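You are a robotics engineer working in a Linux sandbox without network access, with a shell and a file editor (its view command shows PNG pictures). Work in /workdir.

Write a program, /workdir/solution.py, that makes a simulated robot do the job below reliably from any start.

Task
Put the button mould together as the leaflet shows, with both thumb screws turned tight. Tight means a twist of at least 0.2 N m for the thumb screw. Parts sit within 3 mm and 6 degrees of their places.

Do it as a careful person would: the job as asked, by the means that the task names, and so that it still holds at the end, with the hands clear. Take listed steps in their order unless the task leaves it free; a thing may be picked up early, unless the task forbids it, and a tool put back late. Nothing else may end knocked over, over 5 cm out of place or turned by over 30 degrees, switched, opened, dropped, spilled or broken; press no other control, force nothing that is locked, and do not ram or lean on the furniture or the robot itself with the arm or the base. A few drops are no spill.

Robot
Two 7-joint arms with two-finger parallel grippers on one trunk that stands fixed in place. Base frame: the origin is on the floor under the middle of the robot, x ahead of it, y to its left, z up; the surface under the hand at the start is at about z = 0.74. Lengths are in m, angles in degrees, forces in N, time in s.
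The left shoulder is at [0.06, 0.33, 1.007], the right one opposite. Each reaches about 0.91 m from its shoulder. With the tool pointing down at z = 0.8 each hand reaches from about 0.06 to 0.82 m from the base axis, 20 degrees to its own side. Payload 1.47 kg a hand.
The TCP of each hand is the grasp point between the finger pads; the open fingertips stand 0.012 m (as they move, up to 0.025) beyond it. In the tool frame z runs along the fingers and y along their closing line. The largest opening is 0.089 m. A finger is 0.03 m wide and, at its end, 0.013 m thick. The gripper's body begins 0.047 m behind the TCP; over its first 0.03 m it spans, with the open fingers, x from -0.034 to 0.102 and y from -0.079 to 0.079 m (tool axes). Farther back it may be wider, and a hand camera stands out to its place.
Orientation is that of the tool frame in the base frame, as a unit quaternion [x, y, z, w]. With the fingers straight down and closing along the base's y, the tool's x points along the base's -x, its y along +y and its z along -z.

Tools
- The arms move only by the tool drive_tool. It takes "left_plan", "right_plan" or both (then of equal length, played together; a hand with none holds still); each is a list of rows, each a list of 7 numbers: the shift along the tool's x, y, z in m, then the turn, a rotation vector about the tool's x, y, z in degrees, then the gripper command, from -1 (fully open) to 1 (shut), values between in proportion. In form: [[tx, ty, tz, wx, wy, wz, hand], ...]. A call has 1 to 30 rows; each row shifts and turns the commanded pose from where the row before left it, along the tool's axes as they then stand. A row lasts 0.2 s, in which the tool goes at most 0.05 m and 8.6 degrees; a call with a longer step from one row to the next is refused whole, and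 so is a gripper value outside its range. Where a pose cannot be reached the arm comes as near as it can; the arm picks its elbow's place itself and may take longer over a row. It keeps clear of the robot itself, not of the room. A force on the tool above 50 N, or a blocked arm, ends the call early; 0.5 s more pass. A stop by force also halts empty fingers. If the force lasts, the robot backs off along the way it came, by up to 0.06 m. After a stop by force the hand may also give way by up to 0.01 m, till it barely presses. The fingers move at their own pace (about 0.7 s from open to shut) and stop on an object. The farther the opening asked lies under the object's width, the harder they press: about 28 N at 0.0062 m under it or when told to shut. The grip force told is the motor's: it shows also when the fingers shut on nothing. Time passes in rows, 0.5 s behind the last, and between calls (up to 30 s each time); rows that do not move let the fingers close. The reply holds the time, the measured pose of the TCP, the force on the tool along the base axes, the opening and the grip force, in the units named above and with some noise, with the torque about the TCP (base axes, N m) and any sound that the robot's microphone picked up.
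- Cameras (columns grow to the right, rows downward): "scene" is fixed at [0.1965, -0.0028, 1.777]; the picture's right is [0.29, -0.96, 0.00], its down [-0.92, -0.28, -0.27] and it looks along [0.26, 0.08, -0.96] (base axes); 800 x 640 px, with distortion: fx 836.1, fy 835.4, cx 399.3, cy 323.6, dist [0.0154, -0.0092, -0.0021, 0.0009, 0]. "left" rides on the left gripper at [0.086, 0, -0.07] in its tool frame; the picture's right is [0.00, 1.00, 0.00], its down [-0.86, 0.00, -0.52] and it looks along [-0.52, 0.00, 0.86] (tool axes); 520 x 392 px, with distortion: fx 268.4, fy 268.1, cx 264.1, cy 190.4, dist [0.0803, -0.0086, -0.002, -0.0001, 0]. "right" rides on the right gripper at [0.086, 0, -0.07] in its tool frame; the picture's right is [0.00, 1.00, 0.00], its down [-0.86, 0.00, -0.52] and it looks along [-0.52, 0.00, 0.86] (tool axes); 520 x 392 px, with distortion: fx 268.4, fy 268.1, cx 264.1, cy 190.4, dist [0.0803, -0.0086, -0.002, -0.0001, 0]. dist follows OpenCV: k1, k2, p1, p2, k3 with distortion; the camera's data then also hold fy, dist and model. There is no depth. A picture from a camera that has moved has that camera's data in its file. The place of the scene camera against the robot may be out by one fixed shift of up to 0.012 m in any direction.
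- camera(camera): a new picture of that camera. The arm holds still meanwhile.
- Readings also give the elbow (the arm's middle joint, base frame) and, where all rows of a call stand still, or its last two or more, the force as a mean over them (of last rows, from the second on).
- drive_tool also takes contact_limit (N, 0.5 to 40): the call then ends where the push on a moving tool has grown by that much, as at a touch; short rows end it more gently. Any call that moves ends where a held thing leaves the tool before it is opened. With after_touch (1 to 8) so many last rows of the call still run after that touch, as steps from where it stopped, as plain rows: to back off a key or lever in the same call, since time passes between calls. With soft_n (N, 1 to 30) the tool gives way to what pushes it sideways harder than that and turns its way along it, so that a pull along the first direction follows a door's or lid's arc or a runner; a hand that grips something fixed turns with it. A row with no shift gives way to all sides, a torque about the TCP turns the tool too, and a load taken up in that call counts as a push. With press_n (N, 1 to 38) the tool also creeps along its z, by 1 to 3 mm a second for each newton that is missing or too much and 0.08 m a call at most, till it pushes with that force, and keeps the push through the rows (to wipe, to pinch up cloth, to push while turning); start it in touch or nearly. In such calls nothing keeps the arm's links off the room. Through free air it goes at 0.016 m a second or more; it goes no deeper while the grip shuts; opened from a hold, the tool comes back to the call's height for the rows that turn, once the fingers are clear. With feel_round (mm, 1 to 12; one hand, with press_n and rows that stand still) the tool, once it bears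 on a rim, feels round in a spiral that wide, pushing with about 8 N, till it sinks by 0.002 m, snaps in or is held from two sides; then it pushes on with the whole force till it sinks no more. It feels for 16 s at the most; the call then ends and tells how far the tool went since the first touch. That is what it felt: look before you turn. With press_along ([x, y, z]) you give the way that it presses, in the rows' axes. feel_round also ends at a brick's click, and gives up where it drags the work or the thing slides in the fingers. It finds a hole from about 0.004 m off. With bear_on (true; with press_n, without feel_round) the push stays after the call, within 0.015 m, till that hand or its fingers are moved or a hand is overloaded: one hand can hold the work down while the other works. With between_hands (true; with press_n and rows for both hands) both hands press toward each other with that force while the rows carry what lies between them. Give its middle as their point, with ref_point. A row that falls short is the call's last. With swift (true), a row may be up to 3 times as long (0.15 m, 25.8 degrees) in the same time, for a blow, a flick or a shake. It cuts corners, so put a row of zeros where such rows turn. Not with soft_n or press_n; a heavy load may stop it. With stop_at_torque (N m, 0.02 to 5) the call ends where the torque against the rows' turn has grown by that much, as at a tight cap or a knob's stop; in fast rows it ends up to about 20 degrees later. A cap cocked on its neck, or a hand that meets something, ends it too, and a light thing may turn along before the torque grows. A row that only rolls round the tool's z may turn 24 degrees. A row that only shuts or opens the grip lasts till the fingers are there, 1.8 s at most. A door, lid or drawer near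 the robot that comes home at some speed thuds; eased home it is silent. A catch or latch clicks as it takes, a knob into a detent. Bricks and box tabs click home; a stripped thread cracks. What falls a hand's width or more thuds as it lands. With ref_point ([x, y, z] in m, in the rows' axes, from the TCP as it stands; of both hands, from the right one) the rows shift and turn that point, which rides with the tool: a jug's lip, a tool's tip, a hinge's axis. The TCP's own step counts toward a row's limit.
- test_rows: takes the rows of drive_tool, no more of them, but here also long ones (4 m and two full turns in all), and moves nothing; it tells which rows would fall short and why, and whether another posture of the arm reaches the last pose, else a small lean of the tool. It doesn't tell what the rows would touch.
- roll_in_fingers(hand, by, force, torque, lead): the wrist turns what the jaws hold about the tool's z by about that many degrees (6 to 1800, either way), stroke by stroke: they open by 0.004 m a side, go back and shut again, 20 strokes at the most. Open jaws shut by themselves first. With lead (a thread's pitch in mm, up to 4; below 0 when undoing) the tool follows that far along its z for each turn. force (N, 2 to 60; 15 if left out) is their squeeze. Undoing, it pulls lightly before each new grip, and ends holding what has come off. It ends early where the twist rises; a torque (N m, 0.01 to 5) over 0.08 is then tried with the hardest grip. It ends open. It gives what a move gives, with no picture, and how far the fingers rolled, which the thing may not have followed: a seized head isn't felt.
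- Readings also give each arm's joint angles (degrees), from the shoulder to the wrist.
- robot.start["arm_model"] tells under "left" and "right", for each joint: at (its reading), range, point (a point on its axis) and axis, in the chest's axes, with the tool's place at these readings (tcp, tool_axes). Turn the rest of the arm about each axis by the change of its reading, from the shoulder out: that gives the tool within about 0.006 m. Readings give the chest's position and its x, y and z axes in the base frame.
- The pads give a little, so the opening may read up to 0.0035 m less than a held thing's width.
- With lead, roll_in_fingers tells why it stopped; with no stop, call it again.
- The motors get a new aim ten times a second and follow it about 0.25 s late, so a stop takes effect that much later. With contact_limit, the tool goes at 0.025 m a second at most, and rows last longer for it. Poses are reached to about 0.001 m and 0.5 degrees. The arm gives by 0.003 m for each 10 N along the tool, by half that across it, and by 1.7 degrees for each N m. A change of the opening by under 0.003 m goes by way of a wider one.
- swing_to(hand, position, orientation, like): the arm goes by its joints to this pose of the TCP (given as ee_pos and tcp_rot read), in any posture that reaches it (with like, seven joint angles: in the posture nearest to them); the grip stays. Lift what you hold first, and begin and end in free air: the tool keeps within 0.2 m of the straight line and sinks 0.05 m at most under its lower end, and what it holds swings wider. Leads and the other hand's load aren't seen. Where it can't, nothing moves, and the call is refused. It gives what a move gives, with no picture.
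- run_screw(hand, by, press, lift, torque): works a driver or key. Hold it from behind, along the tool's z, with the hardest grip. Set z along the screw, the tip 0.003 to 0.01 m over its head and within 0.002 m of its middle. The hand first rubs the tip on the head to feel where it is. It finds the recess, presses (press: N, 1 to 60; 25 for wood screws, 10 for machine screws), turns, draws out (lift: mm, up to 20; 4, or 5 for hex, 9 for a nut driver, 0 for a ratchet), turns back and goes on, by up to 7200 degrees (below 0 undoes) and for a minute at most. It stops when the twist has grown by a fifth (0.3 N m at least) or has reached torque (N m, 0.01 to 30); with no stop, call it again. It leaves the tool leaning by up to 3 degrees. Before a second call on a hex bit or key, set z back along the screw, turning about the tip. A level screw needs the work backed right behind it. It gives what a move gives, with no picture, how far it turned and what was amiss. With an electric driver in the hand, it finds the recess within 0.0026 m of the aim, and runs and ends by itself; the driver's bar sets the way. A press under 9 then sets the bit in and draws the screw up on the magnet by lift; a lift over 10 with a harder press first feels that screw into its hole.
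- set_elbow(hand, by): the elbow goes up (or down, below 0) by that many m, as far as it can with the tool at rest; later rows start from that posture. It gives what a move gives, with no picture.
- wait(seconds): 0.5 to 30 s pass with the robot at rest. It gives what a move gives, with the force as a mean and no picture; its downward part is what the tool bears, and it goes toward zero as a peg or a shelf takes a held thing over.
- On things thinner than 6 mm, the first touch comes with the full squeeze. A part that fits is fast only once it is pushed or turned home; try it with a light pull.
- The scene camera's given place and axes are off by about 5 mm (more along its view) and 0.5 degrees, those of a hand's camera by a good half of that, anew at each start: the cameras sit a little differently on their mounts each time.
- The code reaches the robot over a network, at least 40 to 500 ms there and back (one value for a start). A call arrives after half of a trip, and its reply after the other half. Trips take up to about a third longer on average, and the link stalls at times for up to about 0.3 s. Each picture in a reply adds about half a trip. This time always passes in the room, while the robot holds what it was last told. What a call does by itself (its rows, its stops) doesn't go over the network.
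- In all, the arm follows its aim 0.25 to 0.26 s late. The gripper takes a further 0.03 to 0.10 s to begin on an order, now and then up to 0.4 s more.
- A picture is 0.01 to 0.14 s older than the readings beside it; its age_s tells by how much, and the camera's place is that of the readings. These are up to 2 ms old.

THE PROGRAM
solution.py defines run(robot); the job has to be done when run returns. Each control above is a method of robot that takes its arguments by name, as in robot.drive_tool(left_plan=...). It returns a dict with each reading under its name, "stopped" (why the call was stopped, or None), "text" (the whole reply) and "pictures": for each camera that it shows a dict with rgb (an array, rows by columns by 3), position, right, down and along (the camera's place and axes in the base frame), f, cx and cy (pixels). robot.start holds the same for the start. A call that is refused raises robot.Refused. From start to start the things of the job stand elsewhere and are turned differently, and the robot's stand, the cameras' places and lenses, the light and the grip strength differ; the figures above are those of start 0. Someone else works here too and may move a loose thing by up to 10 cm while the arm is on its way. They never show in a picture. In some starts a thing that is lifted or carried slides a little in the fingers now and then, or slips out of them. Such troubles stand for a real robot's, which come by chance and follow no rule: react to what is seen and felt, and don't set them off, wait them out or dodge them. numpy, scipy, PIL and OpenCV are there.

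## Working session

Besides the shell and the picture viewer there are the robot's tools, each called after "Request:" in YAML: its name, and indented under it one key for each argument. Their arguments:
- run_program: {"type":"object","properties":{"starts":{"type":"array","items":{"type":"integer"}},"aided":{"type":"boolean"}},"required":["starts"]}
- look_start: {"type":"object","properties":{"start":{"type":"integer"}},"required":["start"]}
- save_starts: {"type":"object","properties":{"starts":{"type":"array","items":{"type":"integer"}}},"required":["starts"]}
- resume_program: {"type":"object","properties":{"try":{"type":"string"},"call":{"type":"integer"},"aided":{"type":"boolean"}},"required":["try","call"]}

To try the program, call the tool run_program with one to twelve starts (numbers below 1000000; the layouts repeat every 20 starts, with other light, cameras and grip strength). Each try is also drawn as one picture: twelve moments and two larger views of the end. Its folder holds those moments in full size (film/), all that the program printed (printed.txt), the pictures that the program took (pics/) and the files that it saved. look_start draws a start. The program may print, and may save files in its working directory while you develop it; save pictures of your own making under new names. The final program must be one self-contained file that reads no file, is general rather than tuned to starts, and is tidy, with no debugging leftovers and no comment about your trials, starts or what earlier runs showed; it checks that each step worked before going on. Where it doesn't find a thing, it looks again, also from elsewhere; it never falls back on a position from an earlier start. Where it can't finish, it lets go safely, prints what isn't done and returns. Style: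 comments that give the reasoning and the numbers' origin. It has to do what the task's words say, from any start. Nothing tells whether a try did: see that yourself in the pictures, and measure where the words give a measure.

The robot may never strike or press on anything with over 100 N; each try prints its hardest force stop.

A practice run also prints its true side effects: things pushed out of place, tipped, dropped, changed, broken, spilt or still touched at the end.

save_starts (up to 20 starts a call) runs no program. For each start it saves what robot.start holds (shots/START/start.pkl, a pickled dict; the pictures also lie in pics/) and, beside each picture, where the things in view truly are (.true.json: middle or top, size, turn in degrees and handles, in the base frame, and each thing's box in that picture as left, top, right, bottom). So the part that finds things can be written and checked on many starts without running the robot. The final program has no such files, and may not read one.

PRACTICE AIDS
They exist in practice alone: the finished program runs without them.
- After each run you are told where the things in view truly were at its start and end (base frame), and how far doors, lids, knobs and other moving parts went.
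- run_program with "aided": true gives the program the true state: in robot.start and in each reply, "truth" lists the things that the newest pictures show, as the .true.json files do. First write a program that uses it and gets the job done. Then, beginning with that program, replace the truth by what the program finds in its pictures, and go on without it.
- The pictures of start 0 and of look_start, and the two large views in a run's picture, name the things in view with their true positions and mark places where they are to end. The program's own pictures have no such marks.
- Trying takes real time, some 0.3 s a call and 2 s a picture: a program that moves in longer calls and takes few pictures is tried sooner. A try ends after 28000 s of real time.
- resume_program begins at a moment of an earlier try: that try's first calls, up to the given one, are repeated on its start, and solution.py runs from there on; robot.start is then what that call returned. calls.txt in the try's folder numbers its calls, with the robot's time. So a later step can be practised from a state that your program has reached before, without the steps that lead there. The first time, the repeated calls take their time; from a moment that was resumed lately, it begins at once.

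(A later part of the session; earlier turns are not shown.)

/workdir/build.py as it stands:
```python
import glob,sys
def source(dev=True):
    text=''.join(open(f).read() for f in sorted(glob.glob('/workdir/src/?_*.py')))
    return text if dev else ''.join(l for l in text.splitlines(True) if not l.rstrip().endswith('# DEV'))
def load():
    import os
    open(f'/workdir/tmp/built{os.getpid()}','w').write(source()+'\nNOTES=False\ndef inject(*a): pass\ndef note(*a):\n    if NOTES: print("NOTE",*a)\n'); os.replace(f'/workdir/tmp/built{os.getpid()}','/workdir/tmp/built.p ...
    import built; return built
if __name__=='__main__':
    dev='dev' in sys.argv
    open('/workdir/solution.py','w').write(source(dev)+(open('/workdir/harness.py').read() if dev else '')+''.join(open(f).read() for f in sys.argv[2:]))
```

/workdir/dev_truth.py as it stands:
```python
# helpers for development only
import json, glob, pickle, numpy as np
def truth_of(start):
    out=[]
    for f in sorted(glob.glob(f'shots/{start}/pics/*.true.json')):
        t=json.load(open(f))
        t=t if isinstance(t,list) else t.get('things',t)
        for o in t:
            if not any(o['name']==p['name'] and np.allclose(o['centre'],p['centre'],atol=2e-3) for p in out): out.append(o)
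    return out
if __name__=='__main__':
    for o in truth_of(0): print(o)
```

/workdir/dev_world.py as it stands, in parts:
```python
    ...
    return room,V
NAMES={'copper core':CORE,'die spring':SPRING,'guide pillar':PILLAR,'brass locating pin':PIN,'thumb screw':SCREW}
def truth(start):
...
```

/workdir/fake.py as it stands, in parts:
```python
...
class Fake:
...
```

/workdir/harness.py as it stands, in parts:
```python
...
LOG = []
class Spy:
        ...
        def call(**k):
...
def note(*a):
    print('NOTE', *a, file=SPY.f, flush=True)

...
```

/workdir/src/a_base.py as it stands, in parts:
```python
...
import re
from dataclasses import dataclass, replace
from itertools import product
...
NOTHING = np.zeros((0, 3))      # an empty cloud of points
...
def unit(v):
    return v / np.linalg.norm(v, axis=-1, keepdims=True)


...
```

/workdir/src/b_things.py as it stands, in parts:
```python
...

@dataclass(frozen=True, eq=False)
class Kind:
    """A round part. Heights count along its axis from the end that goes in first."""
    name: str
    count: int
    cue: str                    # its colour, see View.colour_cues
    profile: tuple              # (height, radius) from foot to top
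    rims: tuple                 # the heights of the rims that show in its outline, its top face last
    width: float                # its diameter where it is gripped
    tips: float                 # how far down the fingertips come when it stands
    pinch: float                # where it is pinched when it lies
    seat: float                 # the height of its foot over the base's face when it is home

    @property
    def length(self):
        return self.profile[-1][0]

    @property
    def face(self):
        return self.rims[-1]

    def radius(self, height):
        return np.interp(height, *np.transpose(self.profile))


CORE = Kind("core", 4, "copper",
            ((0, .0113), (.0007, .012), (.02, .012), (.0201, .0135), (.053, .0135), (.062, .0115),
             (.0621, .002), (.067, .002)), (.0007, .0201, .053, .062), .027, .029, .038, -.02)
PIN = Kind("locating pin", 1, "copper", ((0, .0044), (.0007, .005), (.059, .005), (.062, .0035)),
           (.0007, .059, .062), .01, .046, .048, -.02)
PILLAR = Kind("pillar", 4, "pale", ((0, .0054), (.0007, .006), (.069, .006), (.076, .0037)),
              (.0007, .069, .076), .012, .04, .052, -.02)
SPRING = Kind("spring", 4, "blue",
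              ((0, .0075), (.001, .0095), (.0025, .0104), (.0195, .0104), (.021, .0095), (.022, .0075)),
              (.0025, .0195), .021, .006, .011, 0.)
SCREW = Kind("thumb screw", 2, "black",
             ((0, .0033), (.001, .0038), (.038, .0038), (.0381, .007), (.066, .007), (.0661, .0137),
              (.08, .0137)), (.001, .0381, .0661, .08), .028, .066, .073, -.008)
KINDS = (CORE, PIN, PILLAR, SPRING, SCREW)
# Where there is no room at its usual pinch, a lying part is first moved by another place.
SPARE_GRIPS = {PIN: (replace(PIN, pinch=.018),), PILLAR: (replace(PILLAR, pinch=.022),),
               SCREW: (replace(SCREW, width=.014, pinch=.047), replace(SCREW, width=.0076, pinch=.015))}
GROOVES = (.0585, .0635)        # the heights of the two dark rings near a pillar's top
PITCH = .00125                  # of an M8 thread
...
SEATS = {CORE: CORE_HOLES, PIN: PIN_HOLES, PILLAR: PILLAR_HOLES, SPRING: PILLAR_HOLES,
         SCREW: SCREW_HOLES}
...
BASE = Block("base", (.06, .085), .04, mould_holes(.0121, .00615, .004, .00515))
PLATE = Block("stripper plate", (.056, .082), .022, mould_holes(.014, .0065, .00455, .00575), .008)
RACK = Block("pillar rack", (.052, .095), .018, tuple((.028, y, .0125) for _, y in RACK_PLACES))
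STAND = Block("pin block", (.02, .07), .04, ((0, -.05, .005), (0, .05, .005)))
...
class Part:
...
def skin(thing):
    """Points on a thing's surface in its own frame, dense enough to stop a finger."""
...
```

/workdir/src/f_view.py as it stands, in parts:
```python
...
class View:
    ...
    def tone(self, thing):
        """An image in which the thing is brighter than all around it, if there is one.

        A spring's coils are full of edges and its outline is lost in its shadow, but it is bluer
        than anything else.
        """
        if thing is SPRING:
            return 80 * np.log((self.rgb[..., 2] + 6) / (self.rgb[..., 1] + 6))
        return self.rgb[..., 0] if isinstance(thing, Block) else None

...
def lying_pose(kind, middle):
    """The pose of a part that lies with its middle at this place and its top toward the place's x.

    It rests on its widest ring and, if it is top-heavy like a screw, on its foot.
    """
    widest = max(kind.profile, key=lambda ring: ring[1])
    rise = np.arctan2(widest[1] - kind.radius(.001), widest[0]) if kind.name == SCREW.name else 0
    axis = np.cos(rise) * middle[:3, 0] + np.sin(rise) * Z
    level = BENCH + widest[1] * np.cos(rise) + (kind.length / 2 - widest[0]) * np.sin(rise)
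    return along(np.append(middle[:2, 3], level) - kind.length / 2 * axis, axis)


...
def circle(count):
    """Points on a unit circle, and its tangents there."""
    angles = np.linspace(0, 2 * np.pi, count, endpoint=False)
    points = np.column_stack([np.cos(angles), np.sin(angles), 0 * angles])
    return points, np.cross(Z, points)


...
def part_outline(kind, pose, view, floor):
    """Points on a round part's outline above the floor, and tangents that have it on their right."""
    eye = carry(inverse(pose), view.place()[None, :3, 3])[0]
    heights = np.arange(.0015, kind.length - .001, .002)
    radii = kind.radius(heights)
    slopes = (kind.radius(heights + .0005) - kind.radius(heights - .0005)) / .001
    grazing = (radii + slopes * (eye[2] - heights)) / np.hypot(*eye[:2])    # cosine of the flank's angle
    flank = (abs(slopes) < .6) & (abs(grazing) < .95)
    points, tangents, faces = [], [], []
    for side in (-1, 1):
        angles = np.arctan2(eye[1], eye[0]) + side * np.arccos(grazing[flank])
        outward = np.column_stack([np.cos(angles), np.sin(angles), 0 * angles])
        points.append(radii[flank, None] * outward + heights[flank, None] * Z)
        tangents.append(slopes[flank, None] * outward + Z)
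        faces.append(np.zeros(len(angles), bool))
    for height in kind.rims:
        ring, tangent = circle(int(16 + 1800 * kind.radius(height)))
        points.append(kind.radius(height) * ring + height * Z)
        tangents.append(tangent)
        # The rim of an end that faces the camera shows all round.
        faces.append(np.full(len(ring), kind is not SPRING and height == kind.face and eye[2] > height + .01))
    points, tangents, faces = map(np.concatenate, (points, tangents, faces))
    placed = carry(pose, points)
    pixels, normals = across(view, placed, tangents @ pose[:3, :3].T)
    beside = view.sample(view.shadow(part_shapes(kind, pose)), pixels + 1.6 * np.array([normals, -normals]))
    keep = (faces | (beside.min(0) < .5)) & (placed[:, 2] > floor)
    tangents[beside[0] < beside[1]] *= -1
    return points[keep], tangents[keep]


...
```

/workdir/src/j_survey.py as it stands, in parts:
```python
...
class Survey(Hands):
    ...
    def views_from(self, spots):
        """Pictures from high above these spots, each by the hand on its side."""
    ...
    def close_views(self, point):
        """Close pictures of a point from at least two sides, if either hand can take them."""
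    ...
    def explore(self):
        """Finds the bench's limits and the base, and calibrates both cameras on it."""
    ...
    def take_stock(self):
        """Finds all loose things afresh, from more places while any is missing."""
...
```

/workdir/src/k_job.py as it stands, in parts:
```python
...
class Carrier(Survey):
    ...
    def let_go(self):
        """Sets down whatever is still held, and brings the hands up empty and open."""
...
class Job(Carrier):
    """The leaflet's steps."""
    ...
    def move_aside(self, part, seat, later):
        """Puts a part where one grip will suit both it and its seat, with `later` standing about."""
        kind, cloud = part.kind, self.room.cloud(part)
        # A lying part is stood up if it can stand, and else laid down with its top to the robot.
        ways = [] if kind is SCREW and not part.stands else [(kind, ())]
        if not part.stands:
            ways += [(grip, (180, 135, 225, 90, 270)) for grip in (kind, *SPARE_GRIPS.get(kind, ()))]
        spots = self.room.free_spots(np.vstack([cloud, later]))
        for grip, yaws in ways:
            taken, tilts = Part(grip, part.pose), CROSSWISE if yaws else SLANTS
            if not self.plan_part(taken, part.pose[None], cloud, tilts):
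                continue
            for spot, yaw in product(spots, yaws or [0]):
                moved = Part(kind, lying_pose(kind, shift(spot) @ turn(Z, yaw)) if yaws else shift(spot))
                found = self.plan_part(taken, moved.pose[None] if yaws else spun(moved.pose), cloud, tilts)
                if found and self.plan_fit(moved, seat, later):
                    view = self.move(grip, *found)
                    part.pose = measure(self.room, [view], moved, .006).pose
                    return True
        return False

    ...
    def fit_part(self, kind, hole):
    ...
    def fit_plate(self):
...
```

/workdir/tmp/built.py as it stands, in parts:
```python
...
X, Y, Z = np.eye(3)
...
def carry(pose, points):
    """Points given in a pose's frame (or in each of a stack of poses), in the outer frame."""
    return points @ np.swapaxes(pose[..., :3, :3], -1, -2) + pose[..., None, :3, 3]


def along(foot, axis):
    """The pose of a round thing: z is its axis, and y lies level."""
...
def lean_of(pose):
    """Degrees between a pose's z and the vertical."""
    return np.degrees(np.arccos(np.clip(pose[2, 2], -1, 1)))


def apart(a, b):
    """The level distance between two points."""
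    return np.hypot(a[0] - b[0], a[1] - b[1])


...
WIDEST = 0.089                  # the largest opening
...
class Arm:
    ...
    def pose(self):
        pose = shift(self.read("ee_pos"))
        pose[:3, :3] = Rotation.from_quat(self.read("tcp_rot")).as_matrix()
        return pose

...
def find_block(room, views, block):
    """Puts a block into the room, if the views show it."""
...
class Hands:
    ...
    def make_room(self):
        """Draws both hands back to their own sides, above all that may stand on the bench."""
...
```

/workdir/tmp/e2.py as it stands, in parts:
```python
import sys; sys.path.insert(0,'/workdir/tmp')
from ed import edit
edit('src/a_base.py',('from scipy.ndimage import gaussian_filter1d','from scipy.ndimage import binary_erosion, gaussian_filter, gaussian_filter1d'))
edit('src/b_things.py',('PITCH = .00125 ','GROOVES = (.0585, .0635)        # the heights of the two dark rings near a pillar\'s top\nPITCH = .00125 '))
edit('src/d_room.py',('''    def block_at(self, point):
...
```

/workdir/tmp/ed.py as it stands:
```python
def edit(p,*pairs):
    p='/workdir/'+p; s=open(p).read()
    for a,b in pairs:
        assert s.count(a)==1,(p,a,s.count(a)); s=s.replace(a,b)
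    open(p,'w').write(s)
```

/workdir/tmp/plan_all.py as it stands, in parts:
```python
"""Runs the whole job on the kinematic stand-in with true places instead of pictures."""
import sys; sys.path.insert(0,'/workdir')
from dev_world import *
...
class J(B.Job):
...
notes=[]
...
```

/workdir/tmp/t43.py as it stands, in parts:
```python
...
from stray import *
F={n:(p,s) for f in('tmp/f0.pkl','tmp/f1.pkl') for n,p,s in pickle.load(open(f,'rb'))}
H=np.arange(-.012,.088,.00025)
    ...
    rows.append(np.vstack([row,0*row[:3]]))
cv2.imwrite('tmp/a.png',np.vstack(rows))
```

```bash
cd /workdir && cat > tmp/t46.py <<'EOF'
import sys; sys.path.insert(0,'/workdir'); sys.path.insert(0,'/workdir/tmp')
from plan_all import *
KN={k.name:k for k in KINDS}; BN={b.name:b for b in (BASE,PLATE,RACK,STAND)}
poses=dict(pickle.load(open('tmp/f0.pkl','rb'))+pickle.load(open('tmp/f1.pkl','rb')))
J.look_closely=lambda s,spot:None
for s in sys.argv[1:]:
  for i,d in enumerate(pickle.load(open(f'runs/016_start{s}/drops.pkl','rb'))):
    name=f'{s}.{i}'; kind=KN[d['kind']]; o=d['truth']; c=np.array(o['centre'])
    if apart(c,d['origin'][:3,3])<.005 and o['tilt']<5: continue
    if name in poses and abs(lean_of(poses[name])-o['tilt'])<8: pose=poses[name]
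    else:
        y=np.radians(o['yaw']-90); t=np.radians(o['tilt']); axis=np.array([np.cos(y)*np.sin(t),np.sin(y)*np.sin(t),np.cos(t)]); pose=along(c-kind.length/2*axis,axis); name+='~'
    notes.clear(); t=time.time(); job=J(fake.Fake(B,int(s))); room=job.room
    room.front,room.wall,room.neighbour,room.leaflet=d['lim']; room.rest=d['rest']
    room.blocks={BN[n]:p for n,p in d['blocks'].items()}; room.fitted=[Part(KN[n],p) for n,p in d['fitted']]
    others=[Part(KN[n],p) for n,p in d['loose']]
    others=[Part(replace(p.kind),p.pose) if p.kind is kind else p for p in others if p.stands or p.kind is SCREW]
    room.loose=others+[Part(kind,pose)]; room.missing=lambda k:0
    job.make_room()
    try: job.fit_part(kind,SEATS[kind][0]); res='ok'
    except B.Trouble as e: res=str(e)
    print(name,kind.name,o['tilt'],f'z{c[2]*1000:.0f}',res,round(time.time()-t),' '.join(n[1] for n in notes if n[0]=='move'),flush=True)
EOF
(python3 tmp/t46.py 0 2 3 4 5 7 10 > tmp/o0.txt 2>&1) & (python3 tmp/t46.py 8 13 15 16 18 > tmp/o1.txt 2>&1); wait; cat tmp/o0.txt tmp/o1.txt
```

```text
0.0~ core 90 z754 ok 8 cor27L36/54:5
0.4 pillar 90 z764 ok 22 pil12L9/9:4* pil12L36/54:4
0.5 pillar 0 z796 ok 1 pil12L0/0:1
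0.6~ spring 90 z750 no spring is within reach 14 
0.7~ spring 180 z751 no spring is within reach 0 
2.0~ core 90 z754 ok 5 cor27L36/54:4
2.7~ spring 0 z751 ok 1 spr21R0/0:1
3.1 pillar 0 z778 ok 2 pil12L0/0:1
3.2~ pillar 90 z6 no pillar is within reach 1 
3.3~ pillar 90 z6 no pillar is within reach 0 
3.4 pillar 90 z764 ok 11 pil12L9/9:4* pil12R36/54:4
4.0~ core 90 z754 ok 9 cor27L0/0:1* cor27L36/54:4
4.1~ core 90 z754 ok 8 cor27L0/0:1* cor27L36/54:4
4.3 pillar 0 z796 ok 1 pil12L0/0:0
4.4 pillar 90 z764 ok 7 pil12L0/0:3* pil12L36/54:4
4.6 pillar 113 z758 ok 8 pil12L15/9:4* pil12L36/54:4
5.0 core 90 z754 no core is within reach 3 
5.1 locating pin 14 z771 ok 14 pin10L2/15:2
5.3 pillar 0 z796 ok 4 pil12L15/15:3
5.6 spring 0 z751 no spring is within reach 17 
7.0 core 90 z754 ok 4 cor27L36/54:4
7.1~ core 90 z754 ok 5 cor27L36/54:4
7.2~ core 0 z773 ok 1 cor27L0/0:0
7.5 pillar 0 z796 ok 1 pil12L0/0:1
7.7~ pillar 114 z759 ok 12 pil12L3/21:3* pil12R36/54:4
10.1 pillar 90 z746 no pillar is within reach 5 
10.3 pillar 65 z761 ok 13 pil12L15/9:4* pil12L36/54:4
10.4 pillar 90 z764 ok 8 pil12L21/21:5* pil12R36/54:4
10.6~ spring 90 z750 ok 12 spr21L9/9:4* spr21R36/54:4
8.0 locating pin 90 z785 ok 5 pin10L48/42:4
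8.1 pillar 90 z746 no pillar is within reach 6 
8.2~ pillar 90 z764 ok 3 pil12L36/54:4
8.3 pillar 114 z759 ok 8 pil12L2/21:6* pil12R36/54:4
8.4 pillar 116 z760 ok 9 pil12L17/9:4* pil12R36/54:4
13.1 pillar 90 z764 ok 3 pil12L36/54:4
13.2 pillar 90 z764 ok 11 pil12L14/9:2* pil12L36/54:4
13.3 pillar 0 z796 ok 1 pil12L0/0:1
13.6 spring 0 z751 ok 1 spr21L0/0:1
15.1~ core 90 z754 no core is within reach 1 
15.2 locating pin 139 z766 ok 8 pin10R39/9:5* pin10R36/54:5
15.3 pillar 90 z746 ok 2 pil12L36/54:4
15.4 pillar 90 z764 no pillar is within reach 2 
15.6 pillar 0 z796 ok 1 pil12L0/0:1
15.7~ spring 0 z751 ok 2 spr21L0/0:1
15.8~ spring 0 z751 ok 2 spr21R0/0:1
16.0 locating pin 124 z761 ok 13 pin10R3/36:5* pin10L36/54:5
16.1 pillar 113 z758 ok 12 pil12L2/21:3* pil12L36/54:4
16.2 pillar 0 z796 ok 1 pil12L0/0:1
16.5~ spring 0 z751 ok 2 spr21L0/0:1
18.2 pillar 90 z764 ok 11 pil12L0/0:4* pil12L36/54:4
18.4 pillar 0 z796 no pillar is within reach 8 
```

```bash
cd /workdir && cat > tmp/t47.py <<'EOF'
import sys; sys.path.insert(0,'/workdir'); sys.path.insert(0,'/workdir/tmp')
from dev_world import *
KN={k.name:k for k in KINDS}; BN={b.name:b for b in (BASE,PLATE,RACK,STAND)}
poses=dict(pickle.load(open('tmp/f0.pkl','rb'))+pickle.load(open('tmp/f1.pkl','rb')))
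ims=[]
for name in sys.argv[1:]:
    s,i=name.split('.'); d=pickle.load(open(f'runs/016_start{s}/drops.pkl','rb'))[int(i)]; kind=KN[d['kind']]; o=d['truth']; c=np.array(o['centre'])
    y=np.radians(o['yaw']-90); t=np.radians(o['tilt']); axis=np.array([np.cos(y)*np.sin(t),np.sin(y)*np.sin(t),np.cos(t)]); pose=poses.get(name,along(c-kind.length/2*axis,axis))
    im=np.full((400,400,3),255,np.uint8)
    def dots(P,col):
        for p in P: cv2.circle(im,(int(200-(p[1]-c[1])*1250),int(200-(p[0]-c[0])*1250)),1,col,-1)
    for n,p in d['blocks'].items(): dots(carry(p,skin(BN[n])),(170,170,170))
    for n,p in d['loose']+d['fitted']: dots(carry(p,skin(KN[n])),(200,100,0) if lean_of(p)<25 or n=='thumb screw' else (255,220,200))
    dots(carry(pose,skin(kind)),(0,0,255)); dots(carry(pose,kind.length*Z[None]+np.random.normal(0,.001,(30,3))),(0,160,0))
    f,w,nb,L=d['lim']; dots([(x,w) for x in np.arange(0,1,.002)]+[(f,y) for y in np.arange(-1,1,.002)],(0,0,0)); dots(carry(L,np.array([(0,y,0) for y in np.arange(-.215,.215,.002)])),(0,200,200))
    cv2.putText(im,f'{name} {c[0]:.2f},{c[1]:.2f}',(5,20),0,.6,(0,0,0),1); cv2.rectangle(im,(0,0),(399,399),(0,0,0)); ims.append(im)
while len(ims)%4: ims.append(ims[0]*0)
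cv2.imwrite('tmp/a.png',np.vstack([np.hstack(ims[k:k+4]) for k in range(0,len(ims),4)]))
EOF
python3 tmp/t47.py 0.6 5.0 5.6 10.1 8.1 15.1 15.4 18.4
```

```text
(no output)
```

View /workdir/tmp/a.png

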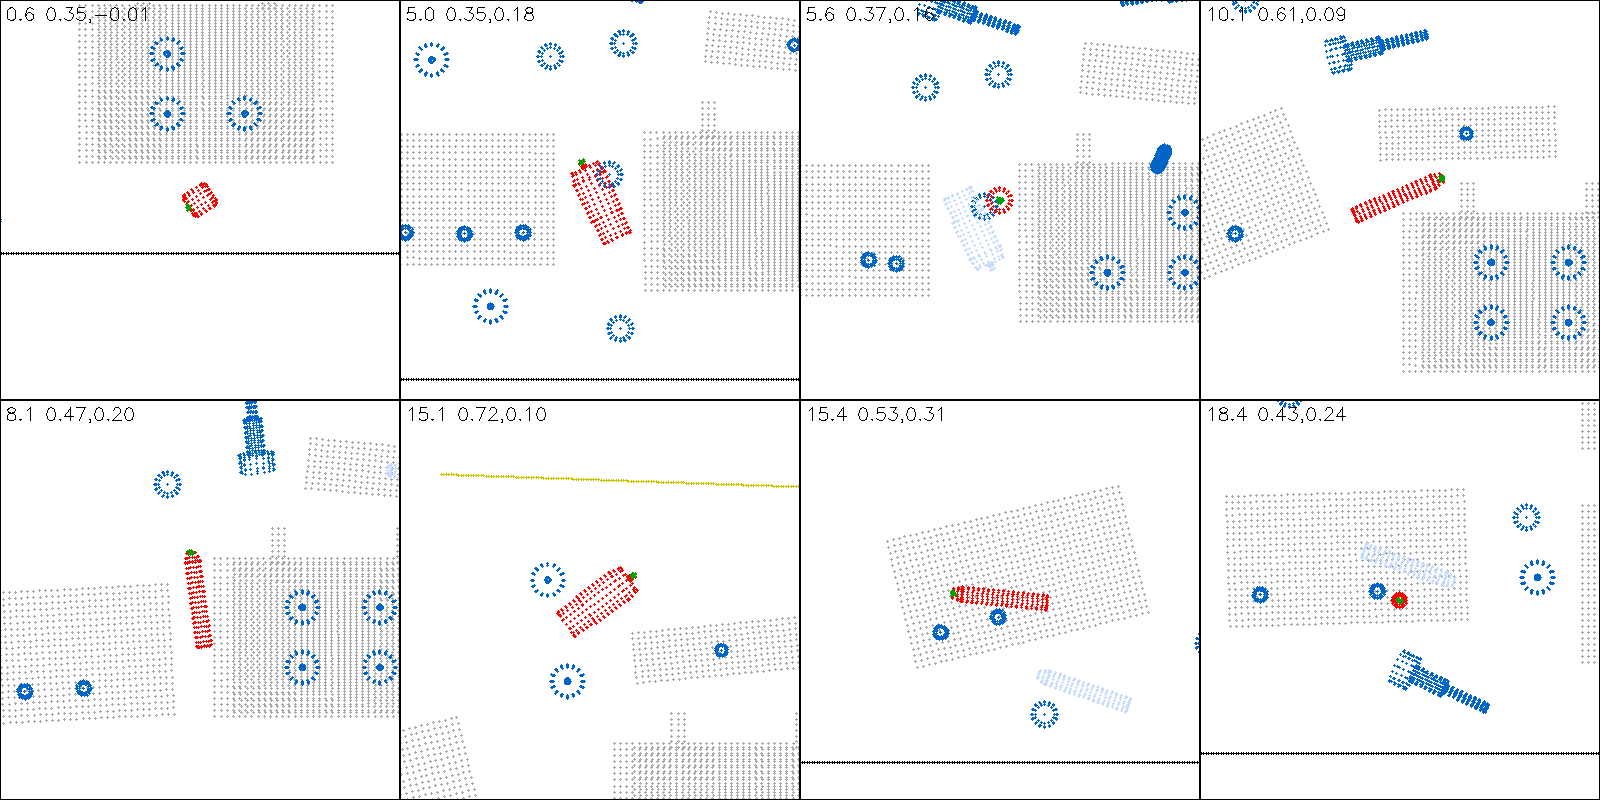

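```bash
cd /workdir && python3 - <<'EOF'
import sys; sys.path.insert(0,'tmp')
from ed import edit
edit('src/b_things.py',
('''SPARE_GRIPS = {PIN: (replace(PIN, pinch=.018),), PILLAR: (replace(PILLAR, pinch=.022),),
               SCREW: (replace(SCREW, width=.014, pinch=.047), replace(SCREW, width=.0076, pinch=.015))}
''','''SPARE_PINCHES = {CORE: (.055, .004), PIN: (.022, .061, .001), PILLAR: (.026, .074, .001), SPRING: (.002, .02),
                 SCREW: (.047, .015)}
'''),
('''        return np.interp(height, *np.transpose(self.profile))
''','''        return np.interp(height, *np.transpose(self.profile))

    def pinched_at(self, height):
        """The same kind of part, gripped elsewhere: the 30 mm wide pads close on the widest ring."""
        return replace(self, pinch=height, width=2 * self.radius(height + np.linspace(-.015, .015)).max())
'''))
edit('src/k_job.py',
('''            ways += [(grip, (180, 135, 225, 90, 270)) for grip in (kind, *SPARE_GRIPS.get(kind, ()))]
''','''            ways += [(grip, (180, 135, 225, 90, 270)) for grip in (kind, *map(kind.pinched_at, SPARE_PINCHES[kind]))]
'''))
EOF
sed -i 's/^  for i,d in enumerate(pickle.load(open(f.runs\/016_start{s}\/drops.pkl.,.rb.))):/  s,_,only=s.partition(".")\n&/; s/^    name=f.{s}.{i}.;/    if only and int(only)!=i: continue\n&/' tmp/t46.py
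python3 tmp/t46.py 10.1 8.1 15.1 & python3 tmp/t46.py 0.6; wait
python3 - <<'EOF'
import sys; sys.path.insert(0,'/workdir'); 
import build; B=build.load()
for k in B.KINDS: print(k.name,[(h,round(k.pinched_at(h).width,4)) for h in B.SPARE_PINCHES[k]])
EOF
```

```text
10.1 pillar 90 z746 ok 18 pil12L9/9:2* pil12L36/54:4
0.6~ spring 90 z750 ok 26 spr21R0/0:3* spr21R36/54:4
8.1 pillar 90 z746 no pillar is within reach 10 
15.1~ core 90 z754 ok 13 cor27L9/9:3* cor27L36/54:4
core [(0.055, np.float64(0.027)), (0.004, np.float64(0.024))]
locating pin [(0.022, np.float64(0.01)), (0.061, np.float64(0.01)), (0.001, np.float64(0.01))]
pillar [(0.026, np.float64(0.012)), (0.074, np.float64(0.012)), (0.001, np.float64(0.012))]
spring [(0.002, np.float64(0.0208)), (0.02, np.float64(0.0208))]
thumb screw [(0.047, np.float64(0.014)), (0.015, np.float64(0.0076))]
```

```bash
cd /workdir && python3 - <<'EOF'
import sys; sys.path.insert(0,'tmp')
from ed import edit
edit('src/a_base.py',('from dataclasses import dataclass, replace','from dataclasses import dataclass, field, replace'))
edit('src/b_things.py',
('''@dataclass(frozen=True, eq=False)
class Kind:''','''@dataclass(frozen=True)
class Kind:'''),
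('''    width: float                # its diameter where it is gripped
    tips: float                 # how far down the fingertips come when it stands
    pinch: float                # where it is pinched when it lies
    seat: float                 # the height of its foot over the base's face when it is home
''','''    seat: float                 # the height of its foot over the base's face when it is home
    tips: float                 # how far down the fingertips come when it stands
    pinch: float = field(compare=False)     # where it is pinched when it lies
    width: float = field(compare=False)     # its diameter where it is gripped
'''),
('.027, .029, .038, -.02)','-.02, .029, .038, .027)'),
('.01, .046, .048, -.02)','-.02, .046, .048, .01)'),
('.012, .04, .052, -.02)','-.02, .04, .052, .012)'),
('.021, .006, .011, 0.)','0., .006, .011, .021)'),
('.028, .066, .073, -.008)','-.008, .066, .073, .028)'))
edit('src/f_view.py',('kind.name == SCREW.name','kind == SCREW'),('if thing is SPRING:','if thing == SPRING:'),('kind is not SPRING and height','kind != SPRING and height'))
EOF
cat > tmp/platedata.py <<'EOF'

# ---- plate drop statistics
import random
class Dropped(Exception): pass
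def inject(job, thing, take, leave, depth):
    arm=take.arm; up=take.high[2,3]-arm.pose[2,3]; R=arm.pose[:3,:3]
    way=(leave.high-take.high)[:3,3]*(1,1,0); dist=np.linalg.norm(way); way=unit(way)
    steps=[up/4*Z]*4+[min(k,dist/5)*way for k in (.01,.025,.04,.04,.04)]
    k=RNG.choice([2,3,4,5,6,6,7]); g=1-2*(arm.opening+.012)/WIDEST
    rows=[[*map(float,s@R),0,0,0,1. if i<k-1 else g] for i,s in enumerate(steps[:max(k+2,4)])]
    r=arm.call('drive_tool',**{arm.side+'_plan':rows})
    print('drop',thing.name,k,r['stopped']); note('DROP',thing.name,k)
    arm.aim=arm.opening+.01; arm.load=NOTHING
    raise Dropped
def experiment(job):
    room=job.room; job.explore(); job.take_stock(); done=[]
    for n in range(3):
        before=room.blocks[PLATE]
        try: job.fit_plate()
        except Dropped: pass
        except Trouble as t: print(t); break
        job.let_go(); job.left.call('wait',seconds=3); y=room.blocks[BASE][1,3]
        n0=SPY.n; far=job.views_from([(room.front + a, y + b) for a, b in product((.08, .33), (.34, .09, -.22))]); n1=SPY.n
        o=[o for l in LOG[n0:] for o in (l['reply'] or {}).get('truth',[]) if o['name']=='stripper plate']
        if not o: print('lost'); break
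        o=o[-1]; job.close_views(np.array(o['centre']))
        find_block(room,far,PLATE)
        print(' at',np.round(np.array(o['centre'])*1000),'tilt',o['tilt'],'moved',round(1000*apart(o['centre'],before[:3,3])),'found',PLATE in room.blocks)
        done.append(dict(truth=o,first=n0+1,mid=n1,last=SPY.n,origin=before,blocks={b.name:p for b,p in room.blocks.items()},lim=(room.front,room.wall,room.neighbour,room.leaflet),rest=room.rest))
        pickle.dump(done,open('plates.pkl','wb'))
        if PLATE not in room.blocks or o['tilt']>3: break
def _run(robot):
    global RNG
    RNG=random.Random(str(robot.start['left_ee_pos'])+str(robot.start['right_force']))
    experiment(Job(robot))
EOF
cat harness.py; python3 build.py dev tmp/platedata.py
```

```text
# ================================================================ development only
import pickle, sys, time, traceback
np.set_printoptions(suppress=True, precision=2, linewidth=200)
LOG = []

class Spy:
    def __init__(s, robot): s.r = robot; s.start = robot.start; s.Refused = robot.Refused; s.n = 0; s.f = open('trace.txt', 'w')
    def __getattr__(s, name):
        def call(**k):
            try: r = getattr(s.r, name)(**k)
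            except s.Refused as e:
                print('  REFUSED', name, e, file=s.f, flush=True); raise
            s.n += 1
            LOG.append(dict(name=name, args=k, reply=dict(r), n=s.n))
            if name != 'camera':
                h = k.get('hand') or ('left' if 'left_plan' in k else 'right')
                opts = {a: (np.round(b, 2).tolist() if isinstance(b, list) else b) for a, b in k.items() if not a.endswith('_plan') and a not in ('position', 'orientation', 'hand', 'like', 'press_along')}
                print(f"  #{s.n} {name} {h} t={r['time']}", np.array(r[h + '_ee_pos']) * 1000, 'F', r[h + '_force'], 'o', r[h + '_opening'], opts, '|', r['stopped'] or '', {a: b for a, b in r.items() if 'sound' in a or 'hear' in a or 'first touch' in a or 'rolled' in a} or '', file=s.f, flush=True)
            else: print(f"  #{s.n} camera {k['camera']}", file=s.f, flush=True)
            return r
        return call

def note(*a):
    print('NOTE', *a, file=SPY.f, flush=True)

def inject(*a): pass

_run = run
def run(robot):
    global SPY
    SPY = Spy(robot); t = time.time()
    try: _run(SPY)
    except Exception: traceback.print_exc(file=sys.stdout)
    pickle.dump([dict(name='start', reply=dict(robot.start), n=0)] + LOG, open('log.pkl', 'wb'))
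    print('calls', SPY.n, 'sim', max([e['reply'].get('time', 0) for e in LOG] + [0]), 'real', round(time.time() - t), 'cpu', round(time.process_time()))
```

Request:
run_program:
  starts: [1,6,9,11,12,14,17,19]
  aided: true

```text
start 1: the program ran to its end; ended at 263 s after 139 calls; force stops 0; side effects: none; picture: runs/017_start1/film.png
truly, at the start (base frame, m): guide pillar middle [0.541, 0.341, 0.778], turned 87.0 degrees; copper core middle [0.464, 0.185, 0.773], turned 124.0 degrees; die spring middle [0.466, 0.357, 0.751], turned 153.0 degrees; guide pillar middle [0.538, 0.294, 0.778], turned 87.0 degrees; copper core middle [0.446, 0.087, 0.773], turned 91.0 degrees; die spring middle [0.656, 0.204, 0.751], turned 144.0 degrees; guide pillar middle [0.535, 0.248, 0.778], turned 87.0 degrees; copper core middle [0.664, 0.123, 0.773], turned -140.0 degrees; die spring middle [0.445, 0.252, 0.751], turned -113.0 degrees; guide pillar middle [0.533, 0.201, 0.778], turned 87.0 degrees; copper core middle [0.6, -0.154, 0.773], turned 32.0 degrees; die spring middle [0.807, 0.398, 0.751], turned 117.0 degrees; brass locating pin middle [0.679, -0.076, 0.771], turned 92.0 degrees; stripper plate middle [0.515, -0.295, 0.777], turned -62.0 degrees; thumb screw middle [0.674, -0.22, 0.75], turned 4.0 degrees; thumb screw middle [0.428, 0.008, 0.75], turned -26.0 degrees
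truly, at the end (base frame, m): guide pillar middle [0.541, 0.341, 0.778], turned 87.0 degrees; copper core middle [0.464, 0.185, 0.773], turned 124.0 degrees; die spring middle [0.466, 0.357, 0.751], turned 153.0 degrees; guide pillar middle [0.538, 0.294, 0.778], turned 87.0 degrees; copper core middle [0.446, 0.087, 0.773], turned 91.0 degrees; die spring middle [0.656, 0.204, 0.751], turned 144.0 degrees; guide pillar middle [0.535, 0.248, 0.778], turned 87.0 degrees; copper core middle [0.664, 0.123, 0.773], turned -140.0 degrees; die spring middle [0.445, 0.252, 0.751], turned -113.0 degrees; guide pillar middle [0.533, 0.201, 0.778], turned 87.0 degrees; copper core middle [0.6, -0.154, 0.773], turned 32.0 degrees; die spring middle [0.807, 0.398, 0.751], turned 117.0 degrees; brass locating pin middle [0.679, -0.076, 0.771], turned 92.0 degrees; stripper plate middle [0.514, -0.296, 0.777], turned -61.0 degrees; thumb screw middle [0.674, -0.22, 0.75], turned 4.0 degrees; thumb screw middle [0.428, 0.008, 0.75], turned -26.0 degrees
drop stripper plate 3 None
 at [ 515. -296.  777.] tilt 0 moved 1 found True
drop stripper plate 4 None
 at [ 515. -294.  777.] tilt 0 moved 1 found True
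drop stripper plate 4 None
 at [ 514. -296.  777.] tilt 0 moved 2 found True
calls 139 sim 262.1 real 404 cpu 46

start 6: the program ran to its end; ended at 239 s after 143 calls; force stops 0; side effects: none; picture: runs/017_start6/film.png
truly, at the start (base frame, m): guide pillar middle [0.322, 0.33, 0.778], turned 90.0 degrees; copper core middle [0.237, 0.178, 0.773], turned 116.0 degrees; die spring middle [0.433, 0.169, 0.751], turned 15.0 degrees; guide pillar middle [0.322, 0.283, 0.778], turned 90.0 degrees; copper core middle [0.487, 0.108, 0.773], turned -77.0 degrees; die spring middle [0.519, 0.155, 0.751], turned 85.0 degrees; guide pillar middle [0.322, 0.236, 0.778], turned 90.0 degrees; copper core middle [0.565, 0.226, 0.773], turned -36.0 degrees; die spring middle [0.25, 0.108, 0.751], turned -33.0 degrees; guide pillar middle [0.322, 0.189, 0.778], turned 90.0 degrees; copper core middle [0.225, 0.264, 0.773], turned -106.0 degrees; die spring middle [0.304, 0.126, 0.751], turned 160.0 degrees; brass locating pin middle [0.518, -0.055, 0.771], turned 70.0 degrees; stripper plate middle [0.318, -0.304, 0.777], turned -115.0 degrees; thumb screw middle [0.555, 0.304, 0.75], turned -171.0 degrees; thumb screw middle [0.243, -0.124, 0.75], turned -164.0 degrees
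truly, at the end (base frame, m): guide pillar middle [0.322, 0.33, 0.778], turned 90.0 degrees; copper core middle [0.237, 0.178, 0.773], turned 116.0 degrees; die spring middle [0.433, 0.169, 0.751], turned 15.0 degrees; guide pillar middle [0.322, 0.283, 0.778], turned 90.0 degrees; copper core middle [0.487, 0.108, 0.773], turned -77.0 degrees; die spring middle [0.519, 0.155, 0.751], turned 85.0 degrees; guide pillar middle [0.322, 0.236, 0.778], turned 90.0 degrees; copper core middle [0.565, 0.226, 0.773], turned -36.0 degrees; die spring middle [0.25, 0.108, 0.751], turned -33.0 degrees; guide pillar middle [0.322, 0.189, 0.778], turned 90.0 degrees; die spring middle [0.304, 0.126, 0.751], turned 160.0 degrees; brass locating pin middle [0.518, -0.055, 0.771], turned 70.0 degrees; stripper plate middle [0.325, -0.22, 0.774], turned -116.0 degrees; thumb screw middle [0.555, 0.304, 0.75], turned -171.0 degrees; thumb screw middle [0.243, -0.124, 0.75], turned -164.0 degrees; plate rest middle [0.318, -0.304, 0.747], turned -115.0 degrees
drop stripper plate 2 None
 at [ 318. -303.  777.] tilt 0 moved 1 found True
drop stripper plate 6 None
 at [ 322. -277.  777.] tilt 0 moved 26 found True
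drop stripper plate 7 None
 at [ 325. -220.  774.] tilt 8 moved 57 found True
calls 143 sim 238.8 real 399 cpu 48

start 9: the program ran to its end; ended at 301 s after 143 calls; force stops 0; side effects: none; picture: runs/017_start9/film.png
truly, at the start (base frame, m): guide pillar middle [0.311, 0.385, 0.778], turned 91.0 degrees; copper core middle [0.232, 0.445, 0.773], turned 105.0 degrees; die spring middle [0.424, 0.219, 0.751], turned -69.0 degrees; guide pillar middle [0.312, 0.338, 0.778], turned 91.0 degrees; copper core middle [0.506, 0.259, 0.773], turned 133.0 degrees; die spring middle [0.553, 0.203, 0.751], turned 47.0 degrees; guide pillar middle [0.313, 0.291, 0.778], turned 91.0 degrees; copper core middle [0.642, 0.329, 0.773], turned -48.0 degrees; die spring middle [0.226, 0.335, 0.751], turned -175.0 degrees; guide pillar middle [0.314, 0.244, 0.778], turned 91.0 degrees; copper core middle [0.295, 0.191, 0.773], turned 148.0 degrees; die spring middle [0.612, 0.386, 0.751], turned -164.0 degrees; brass locating pin middle [0.468, 0.0, 0.771], turned 85.0 degrees; stripper plate middle [0.372, -0.199, 0.777], turned -118.0 degrees; thumb screw middle [0.553, 0.089, 0.75], turned 28.0 degrees; thumb screw middle [0.544, -0.03, 0.75], turned 131.0 degrees
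truly, at the end (base frame, m): guide pillar middle [0.311, 0.385, 0.778], turned 91.0 degrees; copper core middle [0.232, 0.445, 0.773], turned 105.0 degrees; die spring middle [0.424, 0.219, 0.751], turned -69.0 degrees; guide pillar middle [0.312, 0.338, 0.778], turned 91.0 degrees; copper core middle [0.506, 0.259, 0.773], turned 133.0 degrees; die spring middle [0.553, 0.203, 0.751], turned 47.0 degrees; guide pillar middle [0.313, 0.291, 0.778], turned 91.0 degrees; copper core middle [0.642, 0.329, 0.773], turned -48.0 degrees; die spring middle [0.226, 0.335, 0.751], turned -175.0 degrees; guide pillar middle [0.314, 0.244, 0.778], turned 91.0 degrees; copper core middle [0.295, 0.191, 0.773], turned 148.0 degrees; die spring middle [0.612, 0.386, 0.751], turned -164.0 degrees; brass locating pin middle [0.468, 0.0, 0.771], turned 85.0 degrees; stripper plate middle [0.363, -0.159, 0.776], turned -117.0 degrees; thumb screw middle [0.553, 0.089, 0.75], turned 28.0 degrees; thumb screw middle [0.544, -0.03, 0.75], turned 131.0 degrees
drop stripper plate 6 None
 at [ 372. -180.  777.] tilt 0 moved 19 found True
drop stripper plate 2 None
 at [ 373. -178.  777.] tilt 0 moved 2 found True
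drop stripper plate 6 None
 at [ 363. -159.  776.] tilt 5 moved 21 found True
calls 143 sim 299.7 real 426 cpu 46

start 11: the program ran to its end; ended at 257 s after 148 calls; force stops 0; side effects: none; picture: runs/017_start11/film.png
truly, at the start (base frame, m): guide pillar middle [0.322, 0.33, 0.778], turned 90.0 degrees; copper core middle [0.326, 0.131, 0.773], turned 179.0 degrees; die spring middle [0.392, 0.393, 0.751], turned -7.0 degrees; guide pillar middle [0.322, 0.283, 0.778], turned 90.0 degrees; copper core middle [0.413, 0.131, 0.773], turned 119.0 degrees; die spring middle [0.272, 0.166, 0.751], turned -178.0 degrees; guide pillar middle [0.322, 0.236, 0.778], turned 90.0 degrees; copper core middle [0.329, 0.395, 0.773], turned -129.0 degrees; die spring middle [0.479, 0.253, 0.751], turned -70.0 degrees; guide pillar middle [0.322, 0.189, 0.778], turned 90.0 degrees; copper core middle [0.254, 0.307, 0.773], turned -118.0 degrees; die spring middle [0.395, -0.153, 0.751], turned 44.0 degrees; brass locating pin middle [0.51, -0.036, 0.771], turned 112.0 degrees; stripper plate middle [0.318, -0.286, 0.777], turned -66.0 degrees; thumb screw middle [0.557, 0.295, 0.75], turned -151.0 degrees; thumb screw middle [0.51, -0.28, 0.75], turned -64.0 degrees
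truly, at the end (base frame, m): guide pillar middle [0.322, 0.33, 0.778], turned 90.0 degrees; copper core middle [0.326, 0.131, 0.773], turned 179.0 degrees; die spring middle [0.392, 0.393, 0.751], turned -7.0 degrees; guide pillar middle [0.322, 0.283, 0.778], turned 90.0 degrees; copper core middle [0.413, 0.131, 0.773], turned 119.0 degrees; die spring middle [0.272, 0.166, 0.751], turned -178.0 degrees; guide pillar middle [0.322, 0.236, 0.778], turned 90.0 degrees; copper core middle [0.329, 0.395, 0.773], turned -129.0 degrees; die spring middle [0.479, 0.253, 0.751], turned -70.0 degrees; guide pillar middle [0.322, 0.189, 0.778], turned 90.0 degrees; copper core middle [0.254, 0.307, 0.773], turned -118.0 degrees; die spring middle [0.395, -0.153, 0.751], turned 44.0 degrees; brass locating pin middle [0.51, -0.036, 0.771], turned 112.0 degrees; stripper plate middle [0.321, -0.258, 0.777], turned -63.0 degrees; thumb screw middle [0.557, 0.295, 0.75], turned -151.0 degrees; thumb screw middle [0.51, -0.28, 0.75], turned -64.0 degrees
drop stripper plate 5 None
 at [ 320. -285.  777.] tilt 0 moved 2 found True
drop stripper plate 6 None
 at [ 320. -260.  777.] tilt 0 moved 25 found True
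drop stripper plate 2 None
 at [ 321. -258.  777.] tilt 0 moved 3 found True
calls 148 sim 257.2 real 417 cpu 51

start 12: the program ran to its end; ended at 229 s after 139 calls; force stops 0; side effects: none; picture: runs/017_start12/film.png
truly, at the start (base frame, m): guide pillar middle [0.422, 0.38, 0.778], turned 90.0 degrees; copper core middle [0.49, 0.178, 0.773], turned 5.0 degrees; die spring middle [0.531, 0.228, 0.751], turned 83.0 degrees; guide pillar middle [0.422, 0.333, 0.778], turned 90.0 degrees; copper core middle [0.571, 0.374, 0.773], turned -68.0 degrees; die spring middle [0.329, 0.092, 0.751], turned 32.0 degrees; guide pillar middle [0.422, 0.286, 0.778], turned 90.0 degrees; copper core middle [0.568, 0.46, 0.773], turned -72.0 degrees; die spring middle [0.388, 0.172, 0.751], turned -72.0 degrees; guide pillar middle [0.422, 0.239, 0.778], turned 90.0 degrees; copper core middle [0.338, -0.072, 0.773], turned 111.0 degrees; die spring middle [0.358, 0.237, 0.751], turned -151.0 degrees; brass locating pin middle [0.596, 0.018, 0.771], turned 83.0 degrees; stripper plate middle [0.507, -0.202, 0.777], turned -124.0 degrees; thumb screw middle [0.586, 0.102, 0.75], turned -49.0 degrees; thumb screw middle [0.581, 0.171, 0.75], turned 88.0 degrees
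truly, at the end (base frame, m): guide pillar middle [0.422, 0.38, 0.778], turned 90.0 degrees; copper core middle [0.49, 0.178, 0.773], turned 5.0 degrees; die spring middle [0.531, 0.228, 0.751], turned 83.0 degrees; guide pillar middle [0.422, 0.333, 0.778], turned 90.0 degrees; copper core middle [0.571, 0.374, 0.773], turned -68.0 degrees; die spring middle [0.329, 0.092, 0.751], turned 32.0 degrees; guide pillar middle [0.422, 0.286, 0.778], turned 90.0 degrees; copper core middle [0.568, 0.46, 0.773], turned -72.0 degrees; die spring middle [0.388, 0.172, 0.751], turned -72.0 degrees; guide pillar middle [0.422, 0.239, 0.778], turned 90.0 degrees; copper core middle [0.338, -0.072, 0.773], turned 111.0 degrees; die spring middle [0.358, 0.237, 0.751], turned -151.0 degrees; brass locating pin middle [0.596, 0.018, 0.771], turned 83.0 degrees; stripper plate middle [0.499, -0.189, 0.777], turned -123.0 degrees; thumb screw middle [0.586, 0.102, 0.75], turned -49.0 degrees; thumb screw middle [0.581, 0.171, 0.75], turned 88.0 degrees
drop stripper plate 6 None
 at [ 498. -188.  777.] tilt 0 moved 17 found True
drop stripper plate 2 None
 at [ 500. -188.  777.] tilt 0 moved 1 found True
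drop stripper plate 2 None
 at [ 499. -189.  777.] tilt 0 moved 2 found True
calls 139 sim 228.7 real 383 cpu 47

start 14: the program ran to its end; ended at 216 s after 137 calls; force stops 0; side effects: none; picture: runs/017_start14/film.png
truly, at the start (base frame, m): guide pillar middle [0.372, 0.33, 0.778], turned 90.0 degrees; copper core middle [0.494, 0.335, 0.773], turned 27.0 degrees; die spring middle [0.483, 0.211, 0.751], turned -94.0 degrees; guide pillar middle [0.372, 0.283, 0.778], turned 90.0 degrees; copper core middle [0.509, 0.155, 0.773], turned 93.0 degrees; die spring middle [0.667, 0.382, 0.751], turned 112.0 degrees; guide pillar middle [0.372, 0.236, 0.778], turned 90.0 degrees; copper core middle [0.413, 0.428, 0.773], turned 110.0 degrees; die spring middle [0.547, 0.255, 0.751], turned 143.0 degrees; guide pillar middle [0.372, 0.189, 0.778], turned 90.0 degrees; copper core middle [0.514, 0.42, 0.773], turned -34.0 degrees; die spring middle [0.309, 0.231, 0.751], turned -84.0 degrees; brass locating pin middle [0.522, -0.034, 0.771], turned 85.0 degrees; stripper plate middle [0.459, -0.29, 0.777], turned -55.0 degrees; thumb screw middle [0.387, -0.145, 0.75], turned 91.0 degrees; thumb screw middle [0.378, 0.123, 0.75], turned -93.0 degrees
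truly, at the end (base frame, m): guide pillar middle [0.372, 0.33, 0.778], turned 90.0 degrees; copper core middle [0.494, 0.335, 0.773], turned 27.0 degrees; die spring middle [0.483, 0.211, 0.751], turned -94.0 degrees; guide pillar middle [0.372, 0.283, 0.778], turned 90.0 degrees; copper core middle [0.509, 0.155, 0.773], turned 93.0 degrees; die spring middle [0.667, 0.382, 0.751], turned 112.0 degrees; guide pillar middle [0.372, 0.236, 0.778], turned 90.0 degrees; copper core middle [0.413, 0.428, 0.773], turned 110.0 degrees; die spring middle [0.547, 0.255, 0.751], turned 143.0 degrees; guide pillar middle [0.372, 0.189, 0.778], turned 90.0 degrees; copper core middle [0.514, 0.42, 0.773], turned -34.0 degrees; die spring middle [0.309, 0.231, 0.751], turned -84.0 degrees; brass locating pin middle [0.522, -0.034, 0.771], turned 85.0 degrees; stripper plate middle [0.449, -0.219, 0.775], turned -56.0 degrees; thumb screw middle [0.385, -0.129, 0.75], turned 73.0 degrees; thumb screw middle [0.378, 0.123, 0.75], turned -93.0 degrees
drop stripper plate 6 None
 at [ 453. -273.  777.] tilt 0 moved 19 found True
drop stripper plate 4 None
 at [ 452. -276.  777.] tilt 0 moved 3 found True
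drop stripper plate 7 None
 at [ 449. -219.  775.] tilt 9 moved 57 found True
calls 137 sim 216.1 real 364 cpu 48

start 17: the program ran to its end; ended at 270 s after 148 calls; force stops 0; side effects: none; picture: runs/017_start17/film.png
truly, at the start (base frame, m): guide pillar middle [0.368, 0.364, 0.778], turned 77.0 degrees; copper core middle [0.645, 0.393, 0.773], turned -98.0 degrees; die spring middle [0.255, 0.408, 0.751], turned -107.0 degrees; guide pillar middle [0.357, 0.318, 0.778], turned 77.0 degrees; copper core middle [0.567, 0.308, 0.773], turned 171.0 degrees; die spring middle [0.412, 0.424, 0.751], turned -94.0 degrees; guide pillar middle [0.346, 0.272, 0.778], turned 77.0 degrees; copper core middle [0.461, 0.147, 0.773], turned -163.0 degrees; die spring middle [0.489, 0.309, 0.751], turned 15.0 degrees; guide pillar middle [0.336, 0.227, 0.778], turned 77.0 degrees; copper core middle [0.484, 0.223, 0.773], turned 91.0 degrees; die spring middle [0.245, 0.081, 0.751], turned 161.0 degrees; brass locating pin middle [0.487, -0.045, 0.771], turned 85.0 degrees; stripper plate middle [0.427, -0.277, 0.777], turned -56.0 degrees; thumb screw middle [0.26, 0.247, 0.75], turned -9.0 degrees; thumb screw middle [0.259, 0.144, 0.75], turned -88.0 degrees
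truly, at the end (base frame, m): guide pillar middle [0.368, 0.364, 0.778], turned 77.0 degrees; copper core middle [0.645, 0.393, 0.773], turned -98.0 degrees; die spring middle [0.255, 0.408, 0.751], turned -107.0 degrees; guide pillar middle [0.357, 0.318, 0.778], turned 77.0 degrees; copper core middle [0.567, 0.308, 0.773], turned 171.0 degrees; die spring middle [0.412, 0.424, 0.751], turned -94.0 degrees; guide pillar middle [0.346, 0.272, 0.778], turned 77.0 degrees; copper core middle [0.461, 0.147, 0.773], turned -163.0 degrees; die spring middle [0.489, 0.309, 0.751], turned 15.0 degrees; guide pillar middle [0.336, 0.227, 0.778], turned 77.0 degrees; copper core middle [0.484, 0.223, 0.773], turned 91.0 degrees; die spring middle [0.245, 0.081, 0.751], turned 161.0 degrees; brass locating pin middle [0.487, -0.045, 0.771], turned 85.0 degrees; stripper plate middle [0.408, -0.232, 0.777], turned -57.0 degrees; thumb screw middle [0.26, 0.247, 0.75], turned -9.0 degrees; thumb screw middle [0.259, 0.144, 0.75], turned -88.0 degrees
drop stripper plate 6 None
 at [ 421. -257.  777.] tilt 0 moved 20 found True
drop stripper plate 6 None
 at [ 417. -248.  777.] tilt 0 moved 9 found True
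drop stripper plate 6 None
 at [ 408. -232.  777.] tilt 0 moved 17 found True
calls 148 sim 269.0 real 413 cpu 50

start 19: the program ran to its end; ended at 144 s after 77 calls; force stops 0; side effects: none; picture: runs/017_start19/film.png
truly, at the start (base frame, m): guide pillar middle [0.422, 0.33, 0.778], turned 90.0 degrees; copper core middle [0.56, 0.312, 0.773], turned -88.0 degrees; die spring middle [0.35, 0.399, 0.751], turned -146.0 degrees; guide pillar middle [0.422, 0.283, 0.778], turned 90.0 degrees; copper core middle [0.77, 0.191, 0.773], turned -160.0 degrees; die spring middle [0.639, 0.048, 0.751], turned -75.0 degrees; guide pillar middle [0.422, 0.236, 0.778], turned 90.0 degrees; copper core middle [0.337, 0.186, 0.773], turned 75.0 degrees; die spring middle [0.433, 0.125, 0.751], turned -65.0 degrees; guide pillar middle [0.422, 0.189, 0.778], turned 90.0 degrees; copper core middle [0.621, 0.131, 0.773], turned 173.0 degrees; die spring middle [0.649, -0.103, 0.751], turned -90.0 degrees; brass locating pin middle [0.574, -0.007, 0.771], turned 85.0 degrees; stripper plate middle [0.507, -0.234, 0.777], turned -99.0 degrees; thumb screw middle [0.639, -0.158, 0.75], turned 62.0 degrees; thumb screw middle [0.635, 0.258, 0.75], turned -120.0 degrees
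truly, at the end (base frame, m): guide pillar middle [0.422, 0.33, 0.778], turned 90.0 degrees; copper core middle [0.56, 0.312, 0.773], turned -88.0 degrees; die spring middle [0.35, 0.399, 0.751], turned -146.0 degrees; guide pillar middle [0.422, 0.283, 0.778], turned 90.0 degrees; copper core middle [0.77, 0.191, 0.773], turned -160.0 degrees; die spring middle [0.639, 0.048, 0.751], turned -75.0 degrees; guide pillar middle [0.422, 0.236, 0.778], turned 90.0 degrees; copper core middle [0.337, 0.186, 0.773], turned 75.0 degrees; die spring middle [0.433, 0.125, 0.751], turned -65.0 degrees; guide pillar middle [0.422, 0.189, 0.778], turned 90.0 degrees; copper core middle [0.621, 0.131, 0.773], turned 173.0 degrees; die spring middle [0.649, -0.103, 0.751], turned -90.0 degrees; brass locating pin middle [0.574, -0.007, 0.771], turned 85.0 degrees; stripper plate middle [0.495, -0.192, 0.776], turned -99.0 degrees; thumb screw middle [0.639, -0.158, 0.75], turned 62.0 degrees; thumb screw middle [0.635, 0.258, 0.75], turned -120.0 degrees
drop stripper plate 7 None
 at [ 495. -192.  776.] tilt 5 moved 45 found True
calls 77 sim 143.5 real 283 cpu 44
```

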